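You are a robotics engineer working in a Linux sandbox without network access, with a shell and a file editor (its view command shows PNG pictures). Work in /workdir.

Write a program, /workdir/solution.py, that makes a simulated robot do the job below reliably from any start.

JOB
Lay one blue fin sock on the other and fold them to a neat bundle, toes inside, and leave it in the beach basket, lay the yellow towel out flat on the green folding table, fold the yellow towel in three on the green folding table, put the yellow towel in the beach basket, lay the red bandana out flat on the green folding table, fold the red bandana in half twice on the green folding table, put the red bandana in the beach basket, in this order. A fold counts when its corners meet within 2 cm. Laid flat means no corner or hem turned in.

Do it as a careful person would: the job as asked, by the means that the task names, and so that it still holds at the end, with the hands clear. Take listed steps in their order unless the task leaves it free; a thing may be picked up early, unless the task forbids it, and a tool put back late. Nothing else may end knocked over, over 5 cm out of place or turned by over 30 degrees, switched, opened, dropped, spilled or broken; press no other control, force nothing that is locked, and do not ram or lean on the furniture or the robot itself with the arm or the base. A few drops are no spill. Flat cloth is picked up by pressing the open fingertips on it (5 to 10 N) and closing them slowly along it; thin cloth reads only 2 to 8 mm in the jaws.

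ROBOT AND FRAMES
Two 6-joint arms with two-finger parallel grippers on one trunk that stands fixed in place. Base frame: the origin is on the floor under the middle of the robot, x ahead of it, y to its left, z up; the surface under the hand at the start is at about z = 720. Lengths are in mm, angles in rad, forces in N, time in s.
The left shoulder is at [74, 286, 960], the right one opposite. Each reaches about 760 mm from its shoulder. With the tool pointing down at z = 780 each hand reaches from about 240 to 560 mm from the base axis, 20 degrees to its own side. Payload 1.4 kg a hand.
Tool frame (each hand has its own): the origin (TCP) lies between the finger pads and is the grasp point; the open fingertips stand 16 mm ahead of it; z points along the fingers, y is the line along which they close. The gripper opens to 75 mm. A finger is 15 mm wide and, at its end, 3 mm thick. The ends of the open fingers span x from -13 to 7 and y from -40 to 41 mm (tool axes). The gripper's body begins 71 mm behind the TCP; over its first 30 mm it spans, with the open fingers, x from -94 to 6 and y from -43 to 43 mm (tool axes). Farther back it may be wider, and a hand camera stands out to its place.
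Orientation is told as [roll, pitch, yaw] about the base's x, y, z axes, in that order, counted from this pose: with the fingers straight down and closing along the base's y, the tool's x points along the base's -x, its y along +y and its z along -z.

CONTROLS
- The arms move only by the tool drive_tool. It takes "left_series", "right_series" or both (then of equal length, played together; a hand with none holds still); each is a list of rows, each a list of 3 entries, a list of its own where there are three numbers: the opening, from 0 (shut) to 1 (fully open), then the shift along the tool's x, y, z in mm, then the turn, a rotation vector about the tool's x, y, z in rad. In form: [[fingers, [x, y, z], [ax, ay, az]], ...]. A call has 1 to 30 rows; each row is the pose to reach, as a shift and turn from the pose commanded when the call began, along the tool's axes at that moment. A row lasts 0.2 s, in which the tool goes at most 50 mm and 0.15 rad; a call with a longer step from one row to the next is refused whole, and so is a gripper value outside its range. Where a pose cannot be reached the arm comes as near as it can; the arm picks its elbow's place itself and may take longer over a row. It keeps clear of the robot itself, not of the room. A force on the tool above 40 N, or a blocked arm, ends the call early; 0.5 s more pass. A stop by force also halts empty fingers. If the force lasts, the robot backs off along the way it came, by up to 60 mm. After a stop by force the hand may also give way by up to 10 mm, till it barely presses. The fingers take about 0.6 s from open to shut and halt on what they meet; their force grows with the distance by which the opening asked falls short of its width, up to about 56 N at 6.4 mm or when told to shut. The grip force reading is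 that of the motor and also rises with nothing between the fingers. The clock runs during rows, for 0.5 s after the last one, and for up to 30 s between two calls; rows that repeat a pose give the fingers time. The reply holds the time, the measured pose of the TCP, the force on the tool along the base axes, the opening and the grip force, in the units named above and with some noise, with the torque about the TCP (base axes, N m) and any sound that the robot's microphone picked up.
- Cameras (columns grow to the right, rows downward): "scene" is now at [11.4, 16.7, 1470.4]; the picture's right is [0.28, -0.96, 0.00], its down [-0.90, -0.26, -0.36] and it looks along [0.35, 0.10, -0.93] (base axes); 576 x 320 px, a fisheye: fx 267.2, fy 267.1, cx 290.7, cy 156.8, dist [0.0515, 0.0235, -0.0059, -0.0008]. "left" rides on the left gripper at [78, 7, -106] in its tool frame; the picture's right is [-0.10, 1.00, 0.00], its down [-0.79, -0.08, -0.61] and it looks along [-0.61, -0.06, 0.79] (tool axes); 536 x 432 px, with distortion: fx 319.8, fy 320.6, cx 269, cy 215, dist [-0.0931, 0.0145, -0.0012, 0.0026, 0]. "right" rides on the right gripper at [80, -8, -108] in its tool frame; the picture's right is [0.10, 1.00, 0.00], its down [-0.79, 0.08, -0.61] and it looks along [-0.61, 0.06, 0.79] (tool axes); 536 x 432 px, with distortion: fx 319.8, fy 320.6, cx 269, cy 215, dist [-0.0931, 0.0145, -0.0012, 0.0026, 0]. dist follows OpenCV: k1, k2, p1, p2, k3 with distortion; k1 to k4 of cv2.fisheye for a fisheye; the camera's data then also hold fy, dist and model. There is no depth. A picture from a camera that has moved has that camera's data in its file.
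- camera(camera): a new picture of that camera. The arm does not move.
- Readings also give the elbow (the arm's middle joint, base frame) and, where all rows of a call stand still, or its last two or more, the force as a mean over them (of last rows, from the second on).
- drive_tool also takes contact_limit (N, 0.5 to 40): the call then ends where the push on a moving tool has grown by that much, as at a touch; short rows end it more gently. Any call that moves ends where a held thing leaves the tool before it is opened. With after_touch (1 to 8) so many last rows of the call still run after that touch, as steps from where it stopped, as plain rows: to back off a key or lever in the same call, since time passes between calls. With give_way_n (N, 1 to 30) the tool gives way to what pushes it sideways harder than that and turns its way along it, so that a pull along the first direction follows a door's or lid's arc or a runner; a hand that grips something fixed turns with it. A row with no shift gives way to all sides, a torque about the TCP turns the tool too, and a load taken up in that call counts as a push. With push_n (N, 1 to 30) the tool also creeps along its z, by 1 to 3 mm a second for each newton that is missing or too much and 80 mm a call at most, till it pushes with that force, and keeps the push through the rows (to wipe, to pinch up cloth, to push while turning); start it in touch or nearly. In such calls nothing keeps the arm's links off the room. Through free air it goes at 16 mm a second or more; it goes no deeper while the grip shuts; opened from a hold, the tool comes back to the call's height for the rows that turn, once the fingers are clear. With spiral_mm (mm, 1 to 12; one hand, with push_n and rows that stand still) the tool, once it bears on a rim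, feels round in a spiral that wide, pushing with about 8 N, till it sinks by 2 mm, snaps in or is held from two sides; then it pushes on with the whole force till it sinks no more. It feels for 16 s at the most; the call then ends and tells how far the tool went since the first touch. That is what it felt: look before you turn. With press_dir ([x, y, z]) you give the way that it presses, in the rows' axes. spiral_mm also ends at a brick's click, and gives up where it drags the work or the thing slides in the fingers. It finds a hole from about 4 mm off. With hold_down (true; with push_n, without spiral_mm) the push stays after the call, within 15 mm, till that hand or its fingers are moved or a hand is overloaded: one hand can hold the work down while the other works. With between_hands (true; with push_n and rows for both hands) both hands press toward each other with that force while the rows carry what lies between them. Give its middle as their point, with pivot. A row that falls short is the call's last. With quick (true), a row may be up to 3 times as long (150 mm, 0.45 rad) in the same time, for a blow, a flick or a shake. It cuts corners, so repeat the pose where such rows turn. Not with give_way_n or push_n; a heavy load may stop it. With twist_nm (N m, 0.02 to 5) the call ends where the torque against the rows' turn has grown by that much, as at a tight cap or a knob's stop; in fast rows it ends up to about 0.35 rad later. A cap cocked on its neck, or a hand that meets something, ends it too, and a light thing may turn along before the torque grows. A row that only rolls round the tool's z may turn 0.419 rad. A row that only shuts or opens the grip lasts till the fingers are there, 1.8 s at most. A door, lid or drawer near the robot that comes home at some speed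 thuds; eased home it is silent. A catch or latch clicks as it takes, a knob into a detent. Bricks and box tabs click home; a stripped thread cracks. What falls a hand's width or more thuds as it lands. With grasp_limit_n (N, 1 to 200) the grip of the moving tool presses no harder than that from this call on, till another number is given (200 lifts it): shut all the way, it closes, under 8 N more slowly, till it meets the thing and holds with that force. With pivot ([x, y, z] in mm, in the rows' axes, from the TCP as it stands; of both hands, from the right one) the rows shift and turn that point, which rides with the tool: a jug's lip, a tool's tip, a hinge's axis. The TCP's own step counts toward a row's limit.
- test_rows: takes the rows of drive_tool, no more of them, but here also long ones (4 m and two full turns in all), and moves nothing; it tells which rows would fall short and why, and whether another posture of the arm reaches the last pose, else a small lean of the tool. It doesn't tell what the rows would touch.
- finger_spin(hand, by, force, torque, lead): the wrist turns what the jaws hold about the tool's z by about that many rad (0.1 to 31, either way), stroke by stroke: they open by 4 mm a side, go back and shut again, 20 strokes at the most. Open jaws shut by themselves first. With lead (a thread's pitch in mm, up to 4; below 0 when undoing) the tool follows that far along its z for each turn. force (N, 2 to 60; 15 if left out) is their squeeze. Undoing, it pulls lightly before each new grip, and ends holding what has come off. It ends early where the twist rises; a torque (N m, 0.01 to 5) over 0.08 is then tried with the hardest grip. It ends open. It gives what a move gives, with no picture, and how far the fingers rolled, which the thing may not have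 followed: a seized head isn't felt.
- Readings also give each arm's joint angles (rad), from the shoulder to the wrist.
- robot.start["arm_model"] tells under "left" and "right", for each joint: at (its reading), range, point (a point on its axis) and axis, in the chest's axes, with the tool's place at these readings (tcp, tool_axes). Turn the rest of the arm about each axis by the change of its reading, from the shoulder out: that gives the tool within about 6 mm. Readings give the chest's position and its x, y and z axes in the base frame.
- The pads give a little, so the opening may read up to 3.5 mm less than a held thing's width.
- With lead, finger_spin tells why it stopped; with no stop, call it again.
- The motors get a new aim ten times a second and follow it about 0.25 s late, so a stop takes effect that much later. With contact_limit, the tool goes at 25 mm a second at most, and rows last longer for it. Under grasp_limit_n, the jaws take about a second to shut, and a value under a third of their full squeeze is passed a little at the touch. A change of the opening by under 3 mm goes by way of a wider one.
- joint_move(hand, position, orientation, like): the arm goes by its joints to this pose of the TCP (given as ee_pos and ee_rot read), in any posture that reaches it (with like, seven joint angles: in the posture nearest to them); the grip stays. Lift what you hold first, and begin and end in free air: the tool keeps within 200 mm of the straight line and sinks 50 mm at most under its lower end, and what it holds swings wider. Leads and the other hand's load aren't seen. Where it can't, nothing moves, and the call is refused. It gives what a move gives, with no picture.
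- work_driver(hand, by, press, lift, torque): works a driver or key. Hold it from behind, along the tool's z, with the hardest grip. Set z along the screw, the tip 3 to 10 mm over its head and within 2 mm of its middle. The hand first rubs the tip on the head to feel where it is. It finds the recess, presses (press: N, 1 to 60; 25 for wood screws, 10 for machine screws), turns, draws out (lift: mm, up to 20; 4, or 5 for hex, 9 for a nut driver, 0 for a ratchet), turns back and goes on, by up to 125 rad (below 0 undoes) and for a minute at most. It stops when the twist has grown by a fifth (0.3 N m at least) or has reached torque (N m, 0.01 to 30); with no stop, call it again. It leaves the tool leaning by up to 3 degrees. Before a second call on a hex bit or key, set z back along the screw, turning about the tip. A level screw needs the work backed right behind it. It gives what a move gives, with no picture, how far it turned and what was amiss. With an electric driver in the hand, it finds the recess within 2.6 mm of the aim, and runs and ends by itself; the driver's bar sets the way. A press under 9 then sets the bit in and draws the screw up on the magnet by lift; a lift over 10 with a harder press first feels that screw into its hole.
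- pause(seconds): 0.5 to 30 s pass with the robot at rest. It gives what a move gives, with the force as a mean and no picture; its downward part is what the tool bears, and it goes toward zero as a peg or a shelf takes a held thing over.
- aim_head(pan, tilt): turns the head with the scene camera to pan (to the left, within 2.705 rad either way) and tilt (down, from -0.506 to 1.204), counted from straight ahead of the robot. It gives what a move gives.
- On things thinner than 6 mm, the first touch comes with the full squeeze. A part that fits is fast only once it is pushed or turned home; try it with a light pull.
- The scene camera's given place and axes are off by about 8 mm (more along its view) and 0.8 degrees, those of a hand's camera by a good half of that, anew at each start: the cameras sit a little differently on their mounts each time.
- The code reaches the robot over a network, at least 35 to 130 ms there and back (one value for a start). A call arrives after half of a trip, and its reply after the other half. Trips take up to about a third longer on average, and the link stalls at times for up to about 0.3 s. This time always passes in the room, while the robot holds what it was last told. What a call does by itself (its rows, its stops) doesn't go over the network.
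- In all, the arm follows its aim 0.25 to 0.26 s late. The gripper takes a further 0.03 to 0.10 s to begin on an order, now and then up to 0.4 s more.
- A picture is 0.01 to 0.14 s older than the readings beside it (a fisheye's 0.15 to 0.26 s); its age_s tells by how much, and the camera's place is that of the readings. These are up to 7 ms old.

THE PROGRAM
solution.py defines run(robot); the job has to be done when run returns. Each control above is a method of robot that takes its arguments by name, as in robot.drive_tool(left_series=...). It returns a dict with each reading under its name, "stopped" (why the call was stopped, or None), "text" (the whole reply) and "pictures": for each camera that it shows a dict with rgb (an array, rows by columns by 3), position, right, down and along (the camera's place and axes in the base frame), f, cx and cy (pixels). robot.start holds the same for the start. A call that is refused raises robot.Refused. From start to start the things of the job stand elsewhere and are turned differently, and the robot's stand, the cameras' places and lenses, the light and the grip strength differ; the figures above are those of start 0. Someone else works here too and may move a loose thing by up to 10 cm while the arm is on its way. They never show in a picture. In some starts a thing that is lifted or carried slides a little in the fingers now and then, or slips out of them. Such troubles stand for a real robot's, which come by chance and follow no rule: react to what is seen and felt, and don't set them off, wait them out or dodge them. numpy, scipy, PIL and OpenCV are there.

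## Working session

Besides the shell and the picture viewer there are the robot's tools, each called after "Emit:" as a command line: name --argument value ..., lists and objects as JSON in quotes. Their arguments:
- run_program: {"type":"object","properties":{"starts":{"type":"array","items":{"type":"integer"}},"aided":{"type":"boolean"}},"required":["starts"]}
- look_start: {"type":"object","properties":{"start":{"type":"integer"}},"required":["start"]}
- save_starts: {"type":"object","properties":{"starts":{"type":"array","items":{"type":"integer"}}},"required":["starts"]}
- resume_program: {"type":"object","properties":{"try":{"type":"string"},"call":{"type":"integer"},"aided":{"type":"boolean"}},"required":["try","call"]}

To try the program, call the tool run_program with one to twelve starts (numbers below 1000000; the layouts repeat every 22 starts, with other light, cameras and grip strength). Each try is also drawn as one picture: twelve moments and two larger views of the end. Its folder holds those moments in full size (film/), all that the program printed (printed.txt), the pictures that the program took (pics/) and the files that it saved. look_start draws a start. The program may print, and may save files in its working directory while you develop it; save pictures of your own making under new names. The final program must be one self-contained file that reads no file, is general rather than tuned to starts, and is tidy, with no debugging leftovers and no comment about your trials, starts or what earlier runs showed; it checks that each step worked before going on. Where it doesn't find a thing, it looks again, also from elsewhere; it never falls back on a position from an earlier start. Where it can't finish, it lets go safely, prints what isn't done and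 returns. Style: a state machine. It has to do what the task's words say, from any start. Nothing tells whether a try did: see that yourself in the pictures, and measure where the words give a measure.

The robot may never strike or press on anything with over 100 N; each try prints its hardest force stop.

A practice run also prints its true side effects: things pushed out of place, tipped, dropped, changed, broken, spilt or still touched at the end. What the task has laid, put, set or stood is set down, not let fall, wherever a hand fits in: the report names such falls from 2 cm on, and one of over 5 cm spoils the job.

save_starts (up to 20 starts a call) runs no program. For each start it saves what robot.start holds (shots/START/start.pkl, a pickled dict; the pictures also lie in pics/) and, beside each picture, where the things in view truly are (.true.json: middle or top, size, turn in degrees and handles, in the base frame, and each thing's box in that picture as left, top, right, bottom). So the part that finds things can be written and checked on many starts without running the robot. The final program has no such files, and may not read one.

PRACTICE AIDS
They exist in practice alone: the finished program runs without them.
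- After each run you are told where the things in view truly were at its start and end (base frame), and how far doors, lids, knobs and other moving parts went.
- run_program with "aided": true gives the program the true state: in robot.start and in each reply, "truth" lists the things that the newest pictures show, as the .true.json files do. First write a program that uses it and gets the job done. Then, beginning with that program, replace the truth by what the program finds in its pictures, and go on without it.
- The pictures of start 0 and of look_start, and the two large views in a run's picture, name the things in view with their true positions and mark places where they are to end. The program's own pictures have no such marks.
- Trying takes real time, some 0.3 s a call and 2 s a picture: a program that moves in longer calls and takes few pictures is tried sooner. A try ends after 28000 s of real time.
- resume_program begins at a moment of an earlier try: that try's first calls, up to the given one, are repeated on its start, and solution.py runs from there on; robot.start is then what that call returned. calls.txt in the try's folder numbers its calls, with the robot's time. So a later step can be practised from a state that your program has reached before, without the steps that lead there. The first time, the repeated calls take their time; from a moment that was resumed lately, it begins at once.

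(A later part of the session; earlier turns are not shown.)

```bash
cd /workdir && cat src/e_plan.py src/f_bench.py
```

```text
# ---------------------------------------------------------------- planning grips

PINCH_TILT = 0.62
ARMS_APART = 14.0
HOVER = 60.0


class Spot:
    """A place to pinch: a point of the cloth's outline, the way into the cloth, and how deep the pinch goes."""

    def __init__(self, point, inward, depth, gap, slack=0.3, pointed=False):
        self.point, self.inward, self.depth = np.array(point, float), unit(inward), depth
        self.gap, self.slack, self.pointed = gap, slack, pointed

    def centre(self):
        return self.point + self.depth * self.inward

    def options(self, hand, tilts=(0.0,)):
        """The poses with which this hand can pinch here, each with its awkwardness, handiest first."""
        if dist(self.point, ARM_BASE[hand]) > 670:
            return []
        bearing, found = outward(hand, self.point), []
        for step in range(24):
            off = abs(wrap(step * math.pi / 12, math.pi))
            twist = wrap(heading(perp(self.inward)) + step * math.pi / 12 - bearing)
            if off > self.slack or abs(twist) > MAX_TWIST:
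                continue
            for tilt in tilts:
                pose = stance(hand, self.centre(), 0, bearing + twist, tilt, self.gap, PINCH_TILT)
                if pose is not None and within_reach(hand, altered(pose, height=HOVER), 6.0):
                    found.append((2.0 * off**2 + 0.1 * abs(twist) + 0.5 * abs(pose[TILT]), pose))
        return sorted(found, key=lambda option: option[0])


class Grip:
    """How a hand is to pinch a spot, and by how much it is to turn before it lets go again."""

    def __init__(self, hand, spot, pose, cost, turn=0.0):
        self.hand, self.spot, self.pose, self.cost, self.turn = hand, spot, pose, cost, turn
        self.balls = np.array([pose_balls(hand, altered(pose, height=height)) for height in (0, HOVER)])


def one_hand_grip(spot, hands=HANDS):
    """The handiest way to pinch a spot; None if it is out of reach."""
    grips = [Grip(hand, spot, pose, cost + dist(pose[:2], ARM_BASE[hand]) / 1000)
             for hand in hands for cost, pose in spot.options(hand)]
    return min(grips, key=lambda grip: grip.cost, default=None)


def two_hand_grips(first, second, finish):
    """The ways to pinch two spots at once, handiest first, each as {hand: Grip}.

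    finish(left spot, right spot) tells where each hand is to let go and by how much it turns till then.
    """
    ranked = []
    for spots in ((first, second), (second, first)):
        sides = []
        for hand, spot, (end, turn) in zip(HANDS, spots, finish(*spots)):
            sides.append([Grip(hand, spot, pose, cost + 0.1 * abs(turn) + max(0.0, dist(end, ARM_BASE[hand]) - 520) / 200
                               + max(0.0, abs(pose[YAW] + turn - outward(hand, end)) - MAX_TWIST), turn)
                          for cost, pose in spot.options(hand, (0.0, 0.4, -0.3))])
        if sides:
            ranked += itertools.product(*sides)
    for left, right in sorted(ranked, key=lambda pair: pair[0].cost + pair[1].cost):
        if balls_gap(left.balls, right.balls).min() > ARMS_APART:
            yield {"left": left, "right": right}


def carrying_options(hand, wishes):
    """The poses in which a hand can meet its wish (xy, height, yaw, lean), with their awkwardness."""
    xy, height, yaw, lean = wishes[hand]
    inward, onward = unit(wishes[OTHER[hand]][0] - xy), direction(outward(hand, xy))
    leans = (lean, lean + 0.35 * inward, lean + 0.45 * onward, lean + 0.9 * onward, lean + 0.5 * (inward + onward))
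    poses = [poise(hand, xy, height, yaw + twist, trial) for twist in (0.0, -0.4, 0.4, -0.9, 0.9) for trial in leans]
    return [pose for pose in poses if pose is not None]


def passable(before, after):
    """Whether the arms keep clear of each other from one pair of poses to the next."""
    return all(arms_gap({hand: before[hand] + share * (after[hand] - before[hand]) for hand in HANDS}) > ARMS_APART - 5
               for share in (1.0, 0.5, 0.25, 0.75))


def clear_path(steps, start):
    """The paths {hand: poses} on which both hands follow a list of wishes {hand: (xy, height, yaw, lean)}."""
    pairs = [start] + [{hand: poise(hand, *wishes[hand]) for hand in HANDS} for wishes in steps]
    if any(pose is None for pair in pairs for pose in pair.values()):
        raise Setback("a part of the way is out of reach")
    if not all(map(passable, pairs, pairs[1:])):
        pairs = dodging_path(steps, start)
    return {hand: [pair[hand] for pair in pairs[1:]] for hand in HANDS}


def dodging_path(steps, start, beam=6):
    """Pairs of poses that meet the wishes' places, the hands turning and leaning out of each other's way."""
    def strain(pose, yaw, lean):
        return (pose[YAW] - yaw)**2 + dist(lean_of(pose), lean)**2

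    trails = [(0.0, [start])]
    for wishes in steps:
        options = [carrying_options(hand, wishes) for hand in HANDS]
        left, right = (np.array([pose_balls(hand, pose) for pose in poses]) for hand, poses in zip(HANDS, options))
        gaps = balls_gap(left[:, None], right[None])
        costs = np.array([cost + np.add.outer(*([strain(pose, *wishes[hand][2:])
                                                 + strain(pose, trail[-1][hand][YAW], lean_of(trail[-1][hand]))
                                                 for pose in poses] for hand, poses in zip(HANDS, options)))
                          for cost, trail in trails]) + np.clip(40 - gaps, 0, None) / 40
        longer = {}
        for t, i, j in zip(*np.unravel_index(np.argsort(costs, axis=None), costs.shape)):
            pair = {"left": options[0][i], "right": options[1][j]}
            if len(longer) < beam and gaps[i, j] > ARMS_APART and (i, j) not in longer and passable(trails[t][1][-1], pair):
                longer[i, j] = costs[t, i, j], trails[t][1] + [pair]
        if not longer:
            raise Setback("the two hands cannot go this way together")
        trails = list(longer.values())
    return trails[0][1]


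def swing_path(hand, start, goal, clearance, lead):
    """Poses from start to goal: up, round the arm's base and down; lead tells how far the swing runs ahead of the reach."""
    high, over = (altered(pose, rise=max(0.0, TABLE_Z + clearance - pose[Z])) for pose in (start, goal))
    first, last = (np.array([dist(pose[:2], ARM_BASE[hand]), outward(hand, pose), pose[Z],
                             wrap(pose[YAW] - outward(hand, pose)), *pose[TILT:]]) for pose in (high, over))
    midway = (first + last) / 2 + lead * (last - first) * [-0.5, 0.5, 0, 0, -0.5, -0.5, 0]
    marks = np.vstack([np.linspace(first, midway, 7), np.linspace(midway, last, 7)[1:]])
    poses = [np.array([*(ARM_BASE[hand] + radius * direction(bearing)), z, bearing + twist, *rest])
             for radius, bearing, z, twist, *rest in marks]
    eased = [poise(hand, pose[:2], pose[Z] - TABLE_Z, pose[YAW], lean_of(pose), 6.0) for pose in poses]
    return [start] + [pose if ease is None else altered(ease, gap=pose[GAP]) for pose, ease in zip(poses, eased)] + [goal]


def plan_travel(starts, goals, clearance):
    """The moves, each as {hand: poses}, that take the hands to their goals together or in turn."""
    moving = [hand for hand in HANDS if abs(goals[hand] - starts[hand]).max() > 1e-3]
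    best = (math.inf, [])
    for height in (clearance, 80.0):
        options = [[swing_path(hand, starts[hand], goals[hand], height, lead) for lead in (0, 1, -1)]
                   if hand in moving else [[starts[hand]]] for hand in HANDS]
        options = [[(path, np.array([pose_balls(hand, pose) for pose in path])) for path in paths]
                   for hand, paths in zip(HANDS, options)]
        for order in ([HANDS], [["left"], ["right"]], [["right"], ["left"]]):
            for (left_path, left), (right_path, right) in itertools.product(*options):
                if len(order) == 1:
                    gaps = balls_gap(left, right)
                else:
                    left_first = order[0] == ["left"]
                    gaps = np.r_[balls_gap(left, right[left_first - 1]), balls_gap(left[-left_first], right)]
                risk = (np.clip(ARMS_APART + 15 - gaps, 0, None)**2).sum() + 300 * (height < clearance)
                if risk < best[0]:
                    paths = {"left": left_path[1:], "right": right_path[1:]}
                    best = risk, [{hand: paths[hand] for hand in group if hand in moving} for group in order]
        if best[0] < 300:
            break
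    return [paths for paths in best[1] if paths]
# ---------------------------------------------------------------- the table and what the hands do on it

TRAVEL_HEIGHT = 150.0
PINCH_FORCE = 7.0


def run_through(flags, index):
    """The first and last index of the longest run of true flags that comes near index."""
    labels, count = ndimage.label(flags)
    runs = [np.nonzero(labels == i + 1)[0] for i in range(count)]
    runs = [run for run in runs if run[0] - 30 < index < run[-1] + 30 and len(run) > 100]
    if not runs:
        raise Setback("the green table is not in view")
    return max(runs, key=len)[[0, -1]]


def find_table(chart, basket):
    """The table's top, as far as it is seen, up to the basket's outer side."""
    green = chart.mask("green")
    xs, ys = chart.grid[0, :, 0], chart.grid[:, 0, 1]
    near, far = run_through(green[abs(ys) < 400].mean(0) > 0.25, np.searchsorted(xs, 400))
    side = np.sign(basket.centre[1])
    covered = (green | (basket.inside(chart.grid) > -25))[:, near:far].mean(1) > 0.15
    right, left = run_through(covered & (side * ys < (side * basket.corners()[:, 1]).max()), np.searchsorted(ys, 0))
    low, high = np.array([xs[near], ys[right]]), np.array([xs[far], ys[left]])
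    return Rect((low + high) / 2, 0.0, high - low)


def find_basket(chart):
    """The basket's teal rim round its weave, on a chart drawn at the rim's height."""
    r, g, b = cv2.GaussianBlur(chart.image, (0, 0), 1).transpose(2, 0, 1)
    teal = (b - r) / (r + g + b + 0.3) * chart.seen
    rim = cv2.GaussianBlur(np.clip(cv2.morphologyEx(teal, cv2.MORPH_TOPHAT, disc(12 / chart.step)), 0, 0.15),
                           (0, 0), 4 / chart.step) * shrunk(chart.seen, 3)
    weave = shrunk(grown(chart.mask("tan"), 1), 1)
    parts = pieces(grown(shrunk(weave, 20 / chart.step), 20 / chart.step), 45000 / chart.step**2)
    guesses = [Rect.around(chart.grid[part]) for part in parts]
    fits = [fitted_rim(chart, rim, guess) for guess in guesses if guess.size.max() < 600]
    strength, basket = max(fits, key=lambda fit: fit[0], default=(0.0, None))
    note("rim", [round(f[0], 3) for f in fits])  # dbg
    if strength < 0.08:
        raise Setback("the basket is not in view")
    return basket


def fitted_rim(chart, rim, guess):
    """Moves each side of a guessed rectangle onto the strongest line beside it."""
    best = (-1.0, None)
    shifts = np.arange(-20, 36, 2.0)
    for angle in guess.angle + np.radians(np.arange(-4, 4.1, 0.5)):
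        axes = Rect(guess.centre, angle, guess.size).axes
        total, sides = 0.0, np.zeros((2, 2))
        for i, j in itertools.product(range(2), range(2)):
            offsets = (2 * j - 1) * (guess.size[i] / 2 + shifts)
            along = np.linspace(-0.4, 0.4, 60)[:, None] * guess.size[1 - i] * axes[1 - i]
            strength = chart.at(rim, guess.centre + offsets[:, None, None] * axes[i] + along).mean(1)
            total, sides[i, j] = total + strength.max(), offsets[strength.argmax()]
        if total > best[0]:
            best = total, Rect(guess.centre + sides.mean(1) @ axes, angle, sides[:, 1] - sides[:, 0])
    return best


class Bench:
    """The table, the basket, and the basic handgrips."""

    RIM_HEIGHT = 40.0

    def __init__(self, rig):
        self.rig = rig
        self.table = None
        self.basket = None

    @property
    def near(self):
        """The x from which on things lie on the table and in view."""
        return max(self.table.corners()[0][0], 200.0)

    @property
    def middle(self):
        """The y of the middle of the working space: between the arms, as far as table and basket allow."""
        right, left = self.table.corners()[[0, 2], 1]
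        if self.basket.centre[1] < 0:
            right = self.basket.corners()[:, 1].max()
        else:
            left = self.basket.corners()[:, 1].min()
        return float(np.clip(0.0, right + 275, left - 275))

    # -- getting about

    def travel(self, goals, clearance=TRAVEL_HEIGHT):
        """Takes empty hands to these poses, over everything that lies on the table and clear of each other."""
        starts = {hand: self.rig.pose(hand) for hand in HANDS}
        for paths in plan_travel(starts, {**starts, **goals}, clearance):
            self.rig.move(paths, speed=420.0, turn_rate=1.3, quick=True)

    def roomy(self, hand, pose):
        """Whether the arm keeps to the room over the table, or to the robot's own width."""
        reach = 560.0 if self.table is None else max(560.0, (SIDE[hand] * self.table.corners()[:, 1]).max() + 25)
        balls = pose_balls(hand, pose)
        return (SIDE[hand] * balls[:, 1] + balls[:, 3]).max() < reach

    def parking(self, hand, bearing):
        """The arm drawn in, and swung outward by up to this angle."""
        poses = [stance(hand, ARM_BASE[hand] + 270 * direction(angle * SIDE[hand]), 215, gap=50)
                 for angle in np.arange(bearing, min(bearing, 0.3) - 0.05, -0.1)]
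        return next((pose for pose in poses if self.roomy(hand, pose)), poses[-1])

    def park(self, hands=HANDS, wide=False):
        """Swings the arms out of the head camera's view of the table's middle."""
        self.travel({hand: self.parking(hand, 1.2 if wide else 0.55) for hand in hands})
        for hand in hands:
            self.rig.anchor(hand)

    # -- looking

    def overview(self, pan=0.0, height=3.0):
        low, _, high, _ = self.table.corners(margin=30)
        return Chart(self.rig.look_from_head(pan), low, high, 2.0, height)

    def survey(self):
        """Finds the table and the basket."""
        self.park(wide=True)
        views = [self.rig.look_from_head(pan) for pan in (0.6, -0.6, 0.0)][::-1]
        level, at_rim = ([Chart(view, (120, -1150), (1050, 1150), 3.0, height) for view in views]
                         for height in (0.0, self.RIM_HEIGHT))
        for charts in (level, at_rim):
            for other in charts[1:]:
                charts[0].complete_with(other)
        self.basket = find_basket(at_rim[0])
        self.table = find_table(level[0], self.basket)
        note("table", self.table.centre, self.table.size, "basket", self.basket.centre, self.basket.size, self.basket.angle)  # dbg
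        show("survey", at_rim[0], [self.basket.corners(), self.table.corners()])  # dbg

    def on_table(self, chart):
        """The cells of a chart that show the table's top rather than the basket or the floor."""
        rim = self.basket.corners(margin=6)
        lean = 1 + self.RIM_HEIGHT / 700
        shadow = cv2.convexHull(np.vstack([rim, rim * lean]).astype(np.float32))[:, 0]
        return (self.table.inside(chart.grid) > -8) & ~chart.polygon(shadow) & chart.seen

    def close_look(self, hand, xy, radius=150.0, height=3.0):
        return Chart(self.rig.look_from_hand(hand), xy - radius, xy + radius, 1.0, height)

    def viewpoint(self, hand, target, height=200.0, twist=0.0):
        """A pose from which the hand's camera sees the target clear of the fingers."""
        yaw = outward(hand, target) + twist
        for tilt in np.arange(-0.25, 1.0, 0.05):
            camera = tool_axes([0, 0, 0, 0.0, tilt, 0.0, 0]) @ [75.0, 0.0, -123.0]
            back = (height + camera[2]) * math.tan(tilt + 0.36) + camera[0]
            pose = stance(hand, target - back * direction(yaw), height, yaw, tilt, JAW, max_tilt=tilt, min_tilt=tilt)
            if pose is not None:
                return pose
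        return None

    def calibrate(self):
        """Matches the hands to the head camera, by the socks' outlines and light touches on the table."""
        rig = self.rig
        self.park(wide=True)
        rig.mounts["scene"] = np.zeros(6)
        scene = rig.look_from_head()
        chart = Chart(scene, *self.table.corners()[[0, 2]], 2.0, Calibration.LEVEL - TABLE_Z)
        socks = chart.patches("blue", 8000, self.on_table(chart))
        if not socks:
            raise Setback("the socks are not in view")
        calibration = Calibration(scene, socks)
        middle = np.mean([sock.centre for sock in socks], axis=0)
        bare = chart.grid[chart.depth(grown(chart.mask("green"), 2) & self.on_table(chart)) > 60][::7]
        for hand in HANDS:
            arm = rig.arms[hand]
            shots = [(middle, 260, 0.0), (middle, 230, -0.8), (middle, 230, 0.8), (middle - [70, 0], 130, 0.0),
                     (middle + [90, 0], 150, 0.4 * SIDE[hand]), (middle, 190, -0.3 * SIDE[hand]), (middle, 330, 0.0)]
            poses = [self.viewpoint(hand, *shot) for shot in shots]
            for pose in [pose for pose in poses if pose is not None][:5]:
                self.travel({hand: pose}, clearance=130)
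                rig.wait(0.5)
                calibration.add_picture(arm, rig.snapshot(hand), "blue")
            for wish, tilt in (((280, 130 * SIDE[hand]), 0.0), ((570, 130 * SIDE[hand]), 0.45)):
                spots = (stance(hand, xy, 25, tilt=tilt, max_tilt=PINCH_TILT, gap=10)
                         for xy in bare[np.argsort(dist(bare, wish))][:300])
                pose = next((pose for pose in spots if pose is not None), None)
                if pose is not None:
                    self.travel({hand: pose})
                    if self.touch(hand, pose):
                        calibration.add_touch(arm)
            self.park([hand])
        if calibration.solve() > 3.0:
            raise Setback("the cameras do not agree on where the socks lie")
        calibration.apply(rig)

    def touch(self, hand, pose):
        """Lowers the fingertips until the table holds them up."""
        for height in (-5, -12, -19, -26):
            self.rig.move({hand: altered(pose, height=height)}, speed=60)
            level = self.rig.arms[hand].tip()[2]
            if level - (TABLE_Z + height) > 9:
                return True
        return False

    # -- gripping

    def settle(self, goals, speed=120.0, tolerance=2.5):
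        """Moves to these poses and takes out the sideways error that the joints' friction leaves."""
        self.rig.move({hand: [altered(goal, rise=25), goal] for hand, goal in goals.items()}, speed)
        errors = {hand: goal[:2] - self.rig.arms[hand].tip()[:2] for hand, goal in goals.items()}
        return {hand: altered(goal, goal[:2] + np.clip(errors[hand], -8, 8) * (dist(errors[hand], 0) > tolerance))
                for hand, goal in goals.items()}

    def pinch(self, poses, thickness, force=PINCH_FORCE):
        """Presses the open fingertips on the cloth under these poses and closes them slowly along it."""
        rig = self.rig
        poses = self.settle({hand: altered(pose, height=thickness + 14) for hand, pose in poses.items()})
        free = {hand: rig.arms[hand].force[2] for hand in poses}
        poses = {hand: altered(pose, height=thickness - 8) for hand, pose in poses.items()}
        for _ in range(3):
            rig.move(poses, speed=50)
            lack = {hand: force - (rig.arms[hand].force[2] - np.clip(free[hand], -1.5, 1.5)) for hand in poses}
            if max(lack.values()) < 1.5:
                break
            poses = {hand: altered(pose, rise=-np.clip(1.6 * lack[hand], -2, 6)) for hand, pose in poses.items()}
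        note("pinch", {h: (rig.arms[h].tip().round(), rig.arms[h].force, round(rig.pose(h)[Z] - TABLE_Z)) for h in poses})  # dbg
        try:
            rig.play({hand: [altered(rig.pose(hand), gap=share * pose[GAP]) for share in (0.7, 0.4, 0.15, 0.0)]
                      for hand, pose in poses.items()})
        except Setback:
            rig.play({hand: [altered(rig.pose(hand), gap=0.0)] for hand in poses})
        note("  width", {h: rig.arms[h].width for h in poses})  # dbg

    def release(self, hands, gap=30.0, away=None):
        """Opens the hands and lifts them off, after drawing them back by away."""
        paths = {}
        for hand in hands:
            opened = altered(self.rig.pose(hand), gap=min(JAW, self.rig.arms[hand].width + gap))
            back = altered(opened, opened[:2] + (0 if away is None else away[hand]), rise=3)
            paths[hand] = [opened, back, altered(back, rise=40)]
        self.rig.move({hand: path[0] for hand, path in paths.items()}, speed=70)
        self.rig.move({hand: path[1:] for hand, path in paths.items()}, speed=120)
```

```bash
cd /workdir && cat src/g_cloth.py src/h_socks.py src/i_spread.py
```

```text
# ---------------------------------------------------------------- towel and bandana: seeing

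class Fabric:
    """A kind of cloth: its colour, thickness and rough size, and how far in its outermost white line runs."""

    def __init__(self, name, colour, thickness, sides, inset):
        self.name, self.colour, self.thickness, self.sides, self.inset = name, colour, thickness, sides, inset


TOWEL = Fabric("towel", "yellow", 5.0, (275.0, 490.0), 40.0)
SOCKS = Fabric("sock", "blue", 5.0, (85.0, 390.0), 0.0)
BANDANA = Fabric("bandana", "red", 2.0, (410.0, 410.0), 17.0)


class Sheet:
    """A cloth as it lies: which parts of its outline are its own hems and corners rather than folds."""

    def __init__(self, patch, fabric):
        self.patch, self.fabric = patch, fabric
        image = patch.chart.image
        self.pale = image.min(-1) / (image.max(-1) + 0.05)
        hems = self.beside_border() if fabric is BANDANA else self.square_to_stripes()
        self.hems = ndimage.uniform_filter1d(hems, 7, mode="wrap")
        self.tree = cKDTree(patch.outline)
        self.corners = [(corner, self.freedom(corner)) for corner in patch.corners()]

    def inside(self, layer, depths):
        """A layer's values at these depths inside each point of the outline."""
        patch = self.patch
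        normals = unit(ndimage.gaussian_filter1d(patch.normals, 3, axis=0, mode="wrap"))
        cells = patch.chart.cells(patch.outline[:, None] - normals[:, None] * np.asarray(depths)[:, None])
        return ndimage.map_coordinates(layer, [cells[..., 1], cells[..., 0]], order=1)

    def beside_border(self):
        pale = self.inside(self.pale, np.arange(5.0, 33.0))
        ridge = (pale[:, 7:-7] - np.maximum(pale[:, :-14], pale[:, 14:])).max(1)
        return np.clip((ndimage.uniform_filter1d(ridge, 7, mode="wrap") - 0.05) / 0.1, 0, 1)

    def square_to_stripes(self):
        patch, step = self.patch, self.patch.chart.step
        rows, cols = np.gradient(cv2.GaussianBlur(self.pale, (0, 0), 2 / step), step)
        slope = (cols + 1j * rows) * shrunk(patch.mask, 9 / step)
        grain = slope**4 / (abs(slope)**2 + 1e-9)
        real, imag, power = (self.inside(cv2.GaussianBlur(np.float32(layer), (0, 0), 22 / step), [25.0])[:, 0]
                             for layer in (grain.real, grain.imag, abs(grain)))
        normals = unit(ndimage.gaussian_filter1d(patch.normals, 4, axis=0, mode="wrap")) @ [1, 1j]
        agreement = ((real + 1j * imag) / normals**4).real / (power + 1e-5)
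        return np.clip((agreement - 0.35) / 0.4, 0, 1)

    def freedom(self, corner):
        """How sure it is that this is one of the cloth's own corners, lying free."""
        index = self.tree.query(corner.point)[1]
        legs = [self.hems[(index + way * np.arange(10, 26)) % len(self.hems)].mean() for way in (1, -1)]
        return float(corner.squareness()**0.4 * (0.1 + 0.9 * min(legs))**0.7 * (0.2 + 0.8 * max(legs)))

    def holds(self):
        """The places where the cloth might be picked up, as (index on the outline, worth, corner or None)."""
        patch = self.patch
        found = [(self.tree.query(corner.point)[1], 0.15 + freedom, corner) for corner, freedom in self.corners]
        bend = (np.roll(patch.normals, 8, 0) * np.roll(patch.normals, -8, 0)).sum(1)
        for i in range(0, len(patch.outline), 8):
            if patch.real[i] and bend[i] > 0.75 and all(dist(c.point, patch.outline[i]) > 30 for c, _ in self.corners):
                found.append((i, 0.1 + 0.35 * self.hems[i], None))
        return found

    def spot(self, hold):
        index, _, corner = hold
        if corner is not None:
            return Spot(corner.point, corner.inward, 24.0, 40.0, slack=0.55, pointed=True)
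        inward = -self.patch.normals.take(range(index - 5, index + 6), 0, mode="wrap").mean(0)
        return Spot(self.patch.outline[index], inward, 21.0, 56.0, slack=0.55)

    def hem_between(self, first, second):
        """How sure it is that one and the same hem runs between two places of the outline."""
        ring, count = self.patch.outline, len(self.hems)
        if (second - first) % count > count / 2:
            first, second = second, first
        run = np.arange(first, first + (second - first) % count + 1) % count
        detour = len(run) * Patch.SPACING / dist(ring[first], ring[second])
        return self.hems[run[8:-8]].mean()**2 * np.clip((1.16 - detour) / 0.1, 0, 1)

    def pairs(self):
        """The pairs of holds from which the cloth would hang most open, best first, with their promise."""
        ring, side = self.patch.outline, max(self.fabric.sides)
        ranked = []
        for a, b in itertools.combinations(self.holds(), 2):
            span = dist(ring[a[0]], ring[b[0]])
            if span > 150:
                reach = min(span / side, 1.0) if span < 1.1 * side or self.fabric is TOWEL else 0.3
                if a[2] and b[2] and abs(span / min(self.fabric.sides) - 1) < 0.06:
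                    reach = 1.0
                ranked.append((a[1] * b[1] * reach * (1 + 2 * self.hem_between(a[0], b[0])), a, b))
        return sorted(ranked, key=lambda pair: -pair[0])

    def flat(self):
        """Whether the cloth lies as a full rectangle with all four corners free."""
        box = Rect.around(self.patch.outline)
        free = [corner for corner, freedom in self.corners if freedom > 0.6]
        return (len(free) == 4 and self.patch.area > 0.93 * box.size.prod()
                and self.patch.area > 0.85 * math.prod(self.fabric.sides))
# ---------------------------------------------------------------- socks

class Sock:
    """A flat sock, or a stacked pair: two straight limbs that meet at the heel."""

    def __init__(self, patch):
        self.patch = patch
        cells = patch.chart.grid[patch.mask]
        axis = np.linalg.eigh(np.cov(cells.T))[1][:, 1]
        run = (cells - patch.centre) @ axis
        limbs = []
        for share in (run / run.max(), run / run.min()):
            way = axis * np.sign(share @ run)
            limb = cells[share > 0.1]
            for _ in range(3):
                back = (limb @ way).max() - limb @ way
                inner, outer = limb[(back > 90) & (back < 135)].mean(0), limb[(back > 15) & (back < 60)].mean(0)
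                way = unit(outer - inner)
            back = (limb @ way).max() - limb @ way
            limbs.append(((back < 22).sum(), outer + way * ((limb - outer) @ way).max(), way))
        (_, self.toe, self.foot), (_, self.cuff, self.leg) = sorted(limbs, key=lambda limb: limb[0])
        self.ankle = cells[abs(run) < 12].mean(0)
        self.length = dist(self.toe, self.ankle) + dist(self.cuff, self.ankle)
        self.heel_side = math.copysign(1.0, perp(self.leg) @ self.foot)

    def point(self, run):
        """The point of the middle line so far from the toe."""
        marks = [0.0, dist(self.toe, self.ankle), self.length]
        return np.array([np.interp(run, marks, c) for c in np.transpose([self.toe, self.ankle, self.cuff])])

    def cuff_spot(self):
        return Spot(self.cuff, -self.leg, 26.0, 40.0, slack=0.6)

    def toe_spot(self):
        return Spot(self.toe, -self.foot, 30.0, 44.0, slack=0.6)
# ---------------------------------------------------------------- handling cloth

HANG_HEIGHT = 620.0
FOLD_ARC = ((0.06, 0.07), (0.22, 0.21), (0.38, 0.35), (0.5, 0.39), (0.62, 0.35), (0.78, 0.2), (0.92, 0.07), (1.0, 0.0))
TOWARD_ROBOT = np.array([-1.0, 0.0])


def trailing(length, run):
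    """(way gone, height) of a hand that lays a hanging cloth so that its end trails behind and does not tuck under."""
    lead = min(150.0, 0.35 * run)
    return [(0.0, length + 20), (0.3 * lead, length - 15), (lead, length - 0.5 * lead),
            ((lead + run) / 2, 0.42 * (length - 0.5 * lead)), (run - 25, 22.0), (run, 6.0)]


class Handler:
    """Finds, takes and carries one kind of cloth."""

    def __init__(self, bench, fabric):
        self.bench, self.rig, self.fabric = bench, bench.rig, fabric

    def find(self):
        """The patches of this cloth on the table, largest first, from a view that shows them whole if any does."""
        bench, views = self.bench, []
        for wide, pan in ((False, 0.0), (True, 0.0), (True, 0.5), (True, -0.5)):
            bench.park(wide=wide)
            chart = bench.overview(pan)
            patches = chart.patches(self.fabric.colour, 3000, bench.on_table(chart))
            views.append((min((patch.real.mean() for patch in patches), default=-1.0), patches))
            if views[-1][0] > 0.97:
                break
        patches = max(views, key=lambda view: view[0])[1]
        if not patches:
            raise Setback(f"the {self.fabric.name} is not in view")
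        return patches

    def closer(self, hand, spot):
        """The spot as the hand's own camera sees it."""
        chart = self.bench.close_look(hand, spot.point)
        patches = chart.patches(self.fabric.colour, 600)
        seen = [corner.point for patch in patches for corner in patch.corners()
                if spot.pointed and corner.inward @ spot.inward > 0.7 and dist(corner.point, spot.point) < 25]
        seen = seen or [point for patch in patches for point in patch.outline[patch.real]]
        if not seen or dist(seen, spot.point).min() > 30:
            raise Setback(f"the {self.fabric.name} is not where it was seen")
        note("closer", hand, spot.point, seen[dist(seen, spot.point).argmin()] - spot.point, level=2)  # dbg
        spot = copy.copy(spot)
        spot.point = seen[dist(seen, spot.point).argmin()]
        show("close", chart, [], [spot.point], self.fabric.colour)  # dbg
        return spot

    def take(self, grips, lift=60.0):
        """Pinches the spots and lifts them a little."""
        bench, rig = self.bench, self.rig
        bench.travel({hand: altered(grip.pose, height=HOVER, gap=70) for hand, grip in grips.items()})
        poses = {hand: altered(grip.pose, self.closer(hand, grip.spot).centre()) for hand, grip in grips.items()}
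        empty = list(grips)
        for wider in (0.0, 16.0):
            bench.pinch({hand: altered(poses[hand], poses[hand][:2] + 0.2 * wider * grips[hand].spot.inward,
                                       gap=poses[hand][GAP] + wider) for hand in empty}, self.fabric.thickness)
            note("PINCH", self.fabric.name, wider, [(grips[h].spot.pointed, round(wrap(heading(perp(grips[h].spot.inward)) - poses[h][YAW], math.pi), 2), round(poses[h][TILT], 2), rig.arms[h].width, nearest(self.fabric.colour, rig.arms[h].tip())) for h in empty])  # dbg
            empty = [hand for hand in empty if rig.arms[hand].width < EMPTY]
            if not empty:
                break
        else:
            raise Setback(f"the pinch missed the {self.fabric.name}")
        if lift:
            rig.move({hand: altered(pose, height=lift, gap=0) for hand, pose in poses.items()}, speed=110)
            self.check_held(grips)

    def check_held(self, hands):
        if min(self.rig.arms[hand].width for hand in hands) < EMPTY:
            raise Setback(f"the {self.fabric.name} slipped out of the fingers")

    def hanging_length(self, hands):
        """How far the cloth reaches down from the hands."""
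        x, y, z = np.mean([self.rig.arms[hand].tip() for hand in hands], axis=0)
        view = self.rig.look_from_head()
        ys, zs = np.meshgrid(y + np.arange(-260, 260, 4.0), np.arange(z, TABLE_Z, -4.0))
        where = view.pixels(np.stack([np.full_like(ys, x), ys, zs], -1)).astype(np.float32)
        cloth = shrunk(coloured(cv2.remap(view.image, where, None, cv2.INTER_LINEAR), self.fabric.colour), 1)
        parts = pieces(grown(cloth, 4), 300)
        if not parts:
            raise Setback(f"the {self.fabric.name} does not hang from the hands")
        return z - zs[parts[0] & cloth].min() + 4

    def stow(self, grip, centre, way, length):
        """Carries a folded thing by one edge and lays it on the basket's floor, that edge pointing this way."""
        rig, hand = self.rig, grip.hand
        self.take({hand: grip}, lift=0.0)
        held, height = grip.pose, length + Bench.RIM_HEIGHT
        end = centre + (length / 2 - 15) * way
        yaw = outward(hand, end) + wrap(held[YAW] + heading(-way) - heading(grip.spot.inward) - outward(hand, end))
        run = length + 10
        path = [poise(hand, end - (run - along) * way, level + 6, yaw) for along, level in trailing(length - 20, run)]
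        rig.move({hand: [poise(hand, held[:2] + share * length / 3 * grip.spot.inward, share * height, held[YAW])
                         for share in (0.3, 1.0)]}, speed=120)
        self.check_held([hand])
        rig.snapshot(hand); rig.snapshot(OTHER[hand])  # dbg
        rig.move({hand: poise(hand, path[0][:2], height, yaw)})
        self.check_held([hand])
        rig.move({hand: path}, speed=110)
        self.bench.release([hand])


class SheetHandler(Handler):
    """Lays out and folds the towel or the bandana."""

    def __init__(self, bench, fabric):
        super().__init__(bench, fabric)
        self.last_holds = []
        self.chance = np.random.default_rng(0)

    def look(self):
        sheet = Sheet(self.find()[0], self.fabric)
        show(self.fabric.name, sheet.patch.chart, [], [sheet.patch.outline[sheet.hems > 0.5][::4] + 8 * sheet.patch.normals[sheet.hems > 0.5][::4], [c.point for c, f in sheet.corners if f > 0.5]], self.fabric.colour)  # dbg
        return sheet

    def both(self, steps, **pace):
        """Takes both hands through a list of wishes."""
        self.rig.move(clear_path(steps, {hand: self.rig.pose(hand) for hand in HANDS}), **pace)

    def trail(self, grip):
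        """Hangs the cloth from one hand and draws it out across the middle of the table."""
        rig, hand, middle = self.rig, grip.hand, self.bench.middle
        self.take({hand: grip})
        held = rig.pose(hand)
        rig.move({hand: [poise(hand, [max(held[X], 300), held[Y]], 260, held[YAW]),
                         poise(hand, (480, middle), HANG_HEIGHT)]})
        length = self.hanging_length([hand])
        start, end = np.array([500, middle - 210 * SIDE[hand]]), np.array([330, middle + 250 * SIDE[hand]])
        note("length", length, lowest(self.fabric.colour, rig), level=2)  # dbg
        path = [poise(hand, start + along * unit(end - start), height)
                for along, height in trailing(length, dist(start, end))]
        rig.move({hand: path[0]})
        rig.move({hand: path[1:]}, speed=170)
        self.last_holds = [end]
        self.bench.release([hand])

    def laying_end(self, way, length):
        """Where the hands end when they lay a cloth of this length going this way."""
        if way[0] < -0.5:
            return np.array([np.clip(680 - length, self.bench.near + 32, 275), self.bench.middle])
        return np.array([400.0, self.bench.middle + way[1] * min(length / 2, 230)])

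    def laying_way(self, left, right):
        """The way to draw the cloth: toward the robot, but sideways for a towel held by a short side."""
        line = left.point - right.point
        if self.fabric is TOWEL and left.pointed and right.pointed and abs(dist(line, 0) / TOWEL.sides[0] - 1) < 0.15:
            return np.array([0.0, math.copysign(1.0, line[0])])
        return TOWARD_ROBOT

    def laying_finish(self, left, right):
        way = self.laying_way(left, right)
        swing = wrap(heading(-perp(way)) - heading(left.point - right.point))
        if abs(swing) > 1.8:
            return []
        return [(self.aloft() - SIDE[hand] * perp(way) * dist(left.point, right.point) / 2,
                 swing + wrap(heading(way) - heading(spot.inward) - swing, math.pi))
                for hand, spot in zip(HANDS, (left, right))]

    def aloft(self):
        return np.array([470.0, self.bench.middle])

    def spread(self, grips, brush=35.0, speed=170.0, slack=3.0):
        """Hangs the cloth taut between both hands and trails it onto the table."""
        rig, bench, aloft = self.rig, self.bench, self.aloft()
        way = self.laying_way(*(grips[hand].spot for hand in HANDS))
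        splay = {hand: -SIDE[hand] * math.pi / 4 * grip.spot.pointed for hand, grip in grips.items()}

        def abreast(centre, height, span):
            return {hand: (centre - SIDE[hand] * perp(way) * span / 2, height,
                           grip.pose[YAW] + grip.turn + splay[hand] * (height < 60), np.zeros(2))
                    for hand, grip in grips.items()}

        left, right = (grips[hand].pose[:2] for hand in HANDS)
        centre, span, swing = (left + right) / 2, dist(left, right), wrap(heading(-perp(way)) - heading(left - right))
        hoist = [{hand: (centre + share * (aloft - centre) + turned(grip.pose[:2] - centre, share * swing) * (1 - 25 / span),
                         height, grip.pose[YAW] + share * grip.turn, (1 - share) * lean_of(grip.pose))
                  for hand, grip in grips.items()}
                 for share, height in ((0.0, HOVER), (0.12, 150), (0.3, 270), (0.55, 370), (0.8, 460), (1.0, 530))]
        path = clear_path(hoist, {hand: grip.pose for hand, grip in grips.items()})
        self.take(grips, lift=0.0)
        rig.move(path, turn_rate=0.7)
        for asked in np.arange(span - 10, 1.15 * math.hypot(*self.fabric.sides), 20):
            self.both([abreast(aloft, 530, asked)])
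            self.check_held(HANDS)
            span = dist(*(arm.tip() for arm in rig.arms.values()))
            if asked - span > 13:
                break
        length = self.hanging_length(HANDS)
        note("taut", asked, span, [(rig.arms[h].width, nearest(self.fabric.colour, rig.arms[h].tip())) for h in HANDS], "length", length, way)  # dbg
        end, run = self.laying_end(way, length), min(length + 130, 490)
        steps = [abreast(end - (run - along) * way, height, span - slack) for along, height in trailing(length, run)]
        self.both(steps[:1])
        self.both(steps[1:], speed=speed, quick=speed > 240, turn_rate=speed / 250)
        note("laid", [rig.pose(h)[[0, 1, 3, 4, 5]] for h in HANDS], [round(g.pose[YAW] + g.turn, 2) for g in grips.values()], level=2)  # dbg
        self.last_holds = [rig.pose(hand)[:2] for hand in HANDS]
        rig.snapshot("left"); rig.snapshot("right")  # dbg
        bench.release(HANDS, away={hand: brush * turned(way, splay[hand]) * (turned(grip.spot.inward, grip.turn) @ way > 0)
                                   for hand, grip in grips.items()})
        rig.snapshot("left"); rig.snapshot("right")  # dbg

    def fresh(self, sheet, hold):
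        """Whether this is another place of the cloth than those let go last."""
        return all(dist(sheet.patch.outline[hold[0]], xy) > 55 for xy in self.last_holds)

    def improve(self, sheet):
        """Picks the cloth up by its most promising holds and lays it out anew."""
        pairs = [(promise * self.chance.uniform(0.85, 1.15) * (1.0 if self.fresh(sheet, a) or self.fresh(sheet, b) else 0.2), a, b)
                 for promise, a, b in sheet.pairs()]
        for promise, a, b in sorted(pairs, key=lambda pair: -pair[0])[:40]:
            if promise < 0.1:
                break
            for grips in two_hand_grips(sheet.spot(a), sheet.spot(b), self.laying_finish):
                note("pair", promise, a[1], b[1], [np.r_[g.pose[:2].round(), g.pose[3:5], g.turn] for g in grips.values()])  # dbg
                return self.spread(grips)
        for hold in sorted(sheet.holds(), key=lambda hold: -(hold[1] + 0.2 * (hold[2] is not None)) * (0.3 + self.fresh(sheet, hold))):
            grip = one_hand_grip(sheet.spot(hold))
            if grip:
                note("single", hold[1], grip.hand, grip.pose[[0, 1, 3, 4]])  # dbg
                return self.trail(grip)
        raise Setback(f"the {self.fabric.name} lies out of reach")

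    # -- folding

    def plan_fold(self, spots, targets, twist=-1):
        """Grips and a path that turn two corners over onto their targets."""
        across = unit(spots[1].point - spots[0].point)
        ends = {}
        for spot, target, toward in zip(spots, targets, (across, -across)):
            turn = 2 * wrap(heading(toward) - heading(spot.inward))
            ends[spot] = target + spot.depth * turned(spot.inward, turn), twist * turn
            spot.outward = -turned(spot.inward, turn)
        for grips in itertools.islice(two_hand_grips(*spots, lambda *pair: [ends[spot] for spot in pair]), 12):
            steps = []
            for share, rise in FOLD_ARC:
                wishes = {}
                for hand, grip in grips.items():
                    stroke = ends[grip.spot][0] - grip.pose[:2]
                    wishes[hand] = (grip.pose[:2] + share * stroke, 4 + 2 * self.fabric.thickness + rise * dist(stroke, 0),
                                    grip.pose[YAW] + share * grip.turn, (1 - share) * lean_of(grip.pose))
                steps.append(wishes)
            try:
                return grips, clear_path(steps, {hand: grip.pose for hand, grip in grips.items()})
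            except Setback:
                continue
        return None

    def fold(self, choices, brush=35.0):
        """Makes the handiest of these folds, each given as (two spots, their two targets)."""
        plans = [plan for plan in (self.plan_fold(*choice) for choice in choices) if plan]
        if not plans:
            raise Setback(f"the {self.fabric.name} lies awkwardly for folding")
        grips, path = min(plans, key=lambda plan: sum(grip.cost for grip in plan[0].values()))
        note("fold", [np.r_[g.pose[:2].round(), g.pose[3:5], g.turn] for g in grips.values()], [path[h][-1][[0, 1, 3, 4, 5]] for h in HANDS])  # dbg
        self.take(grips, lift=0.0)
        self.rig.move(path, speed=130)
        note("arrived", [(self.rig.arms[h].tip() - path[h][-1][:3]).round() for h in HANDS], [self.rig.arms[h].width for h in HANDS])  # dbg
        self.check_held(HANDS)
        self.rig.snapshot("left")  # dbg
        self.bench.release(HANDS, away={hand: brush * grip.spot.outward for hand, grip in grips.items()})
        self.rig.snapshot("left")  # dbg
```

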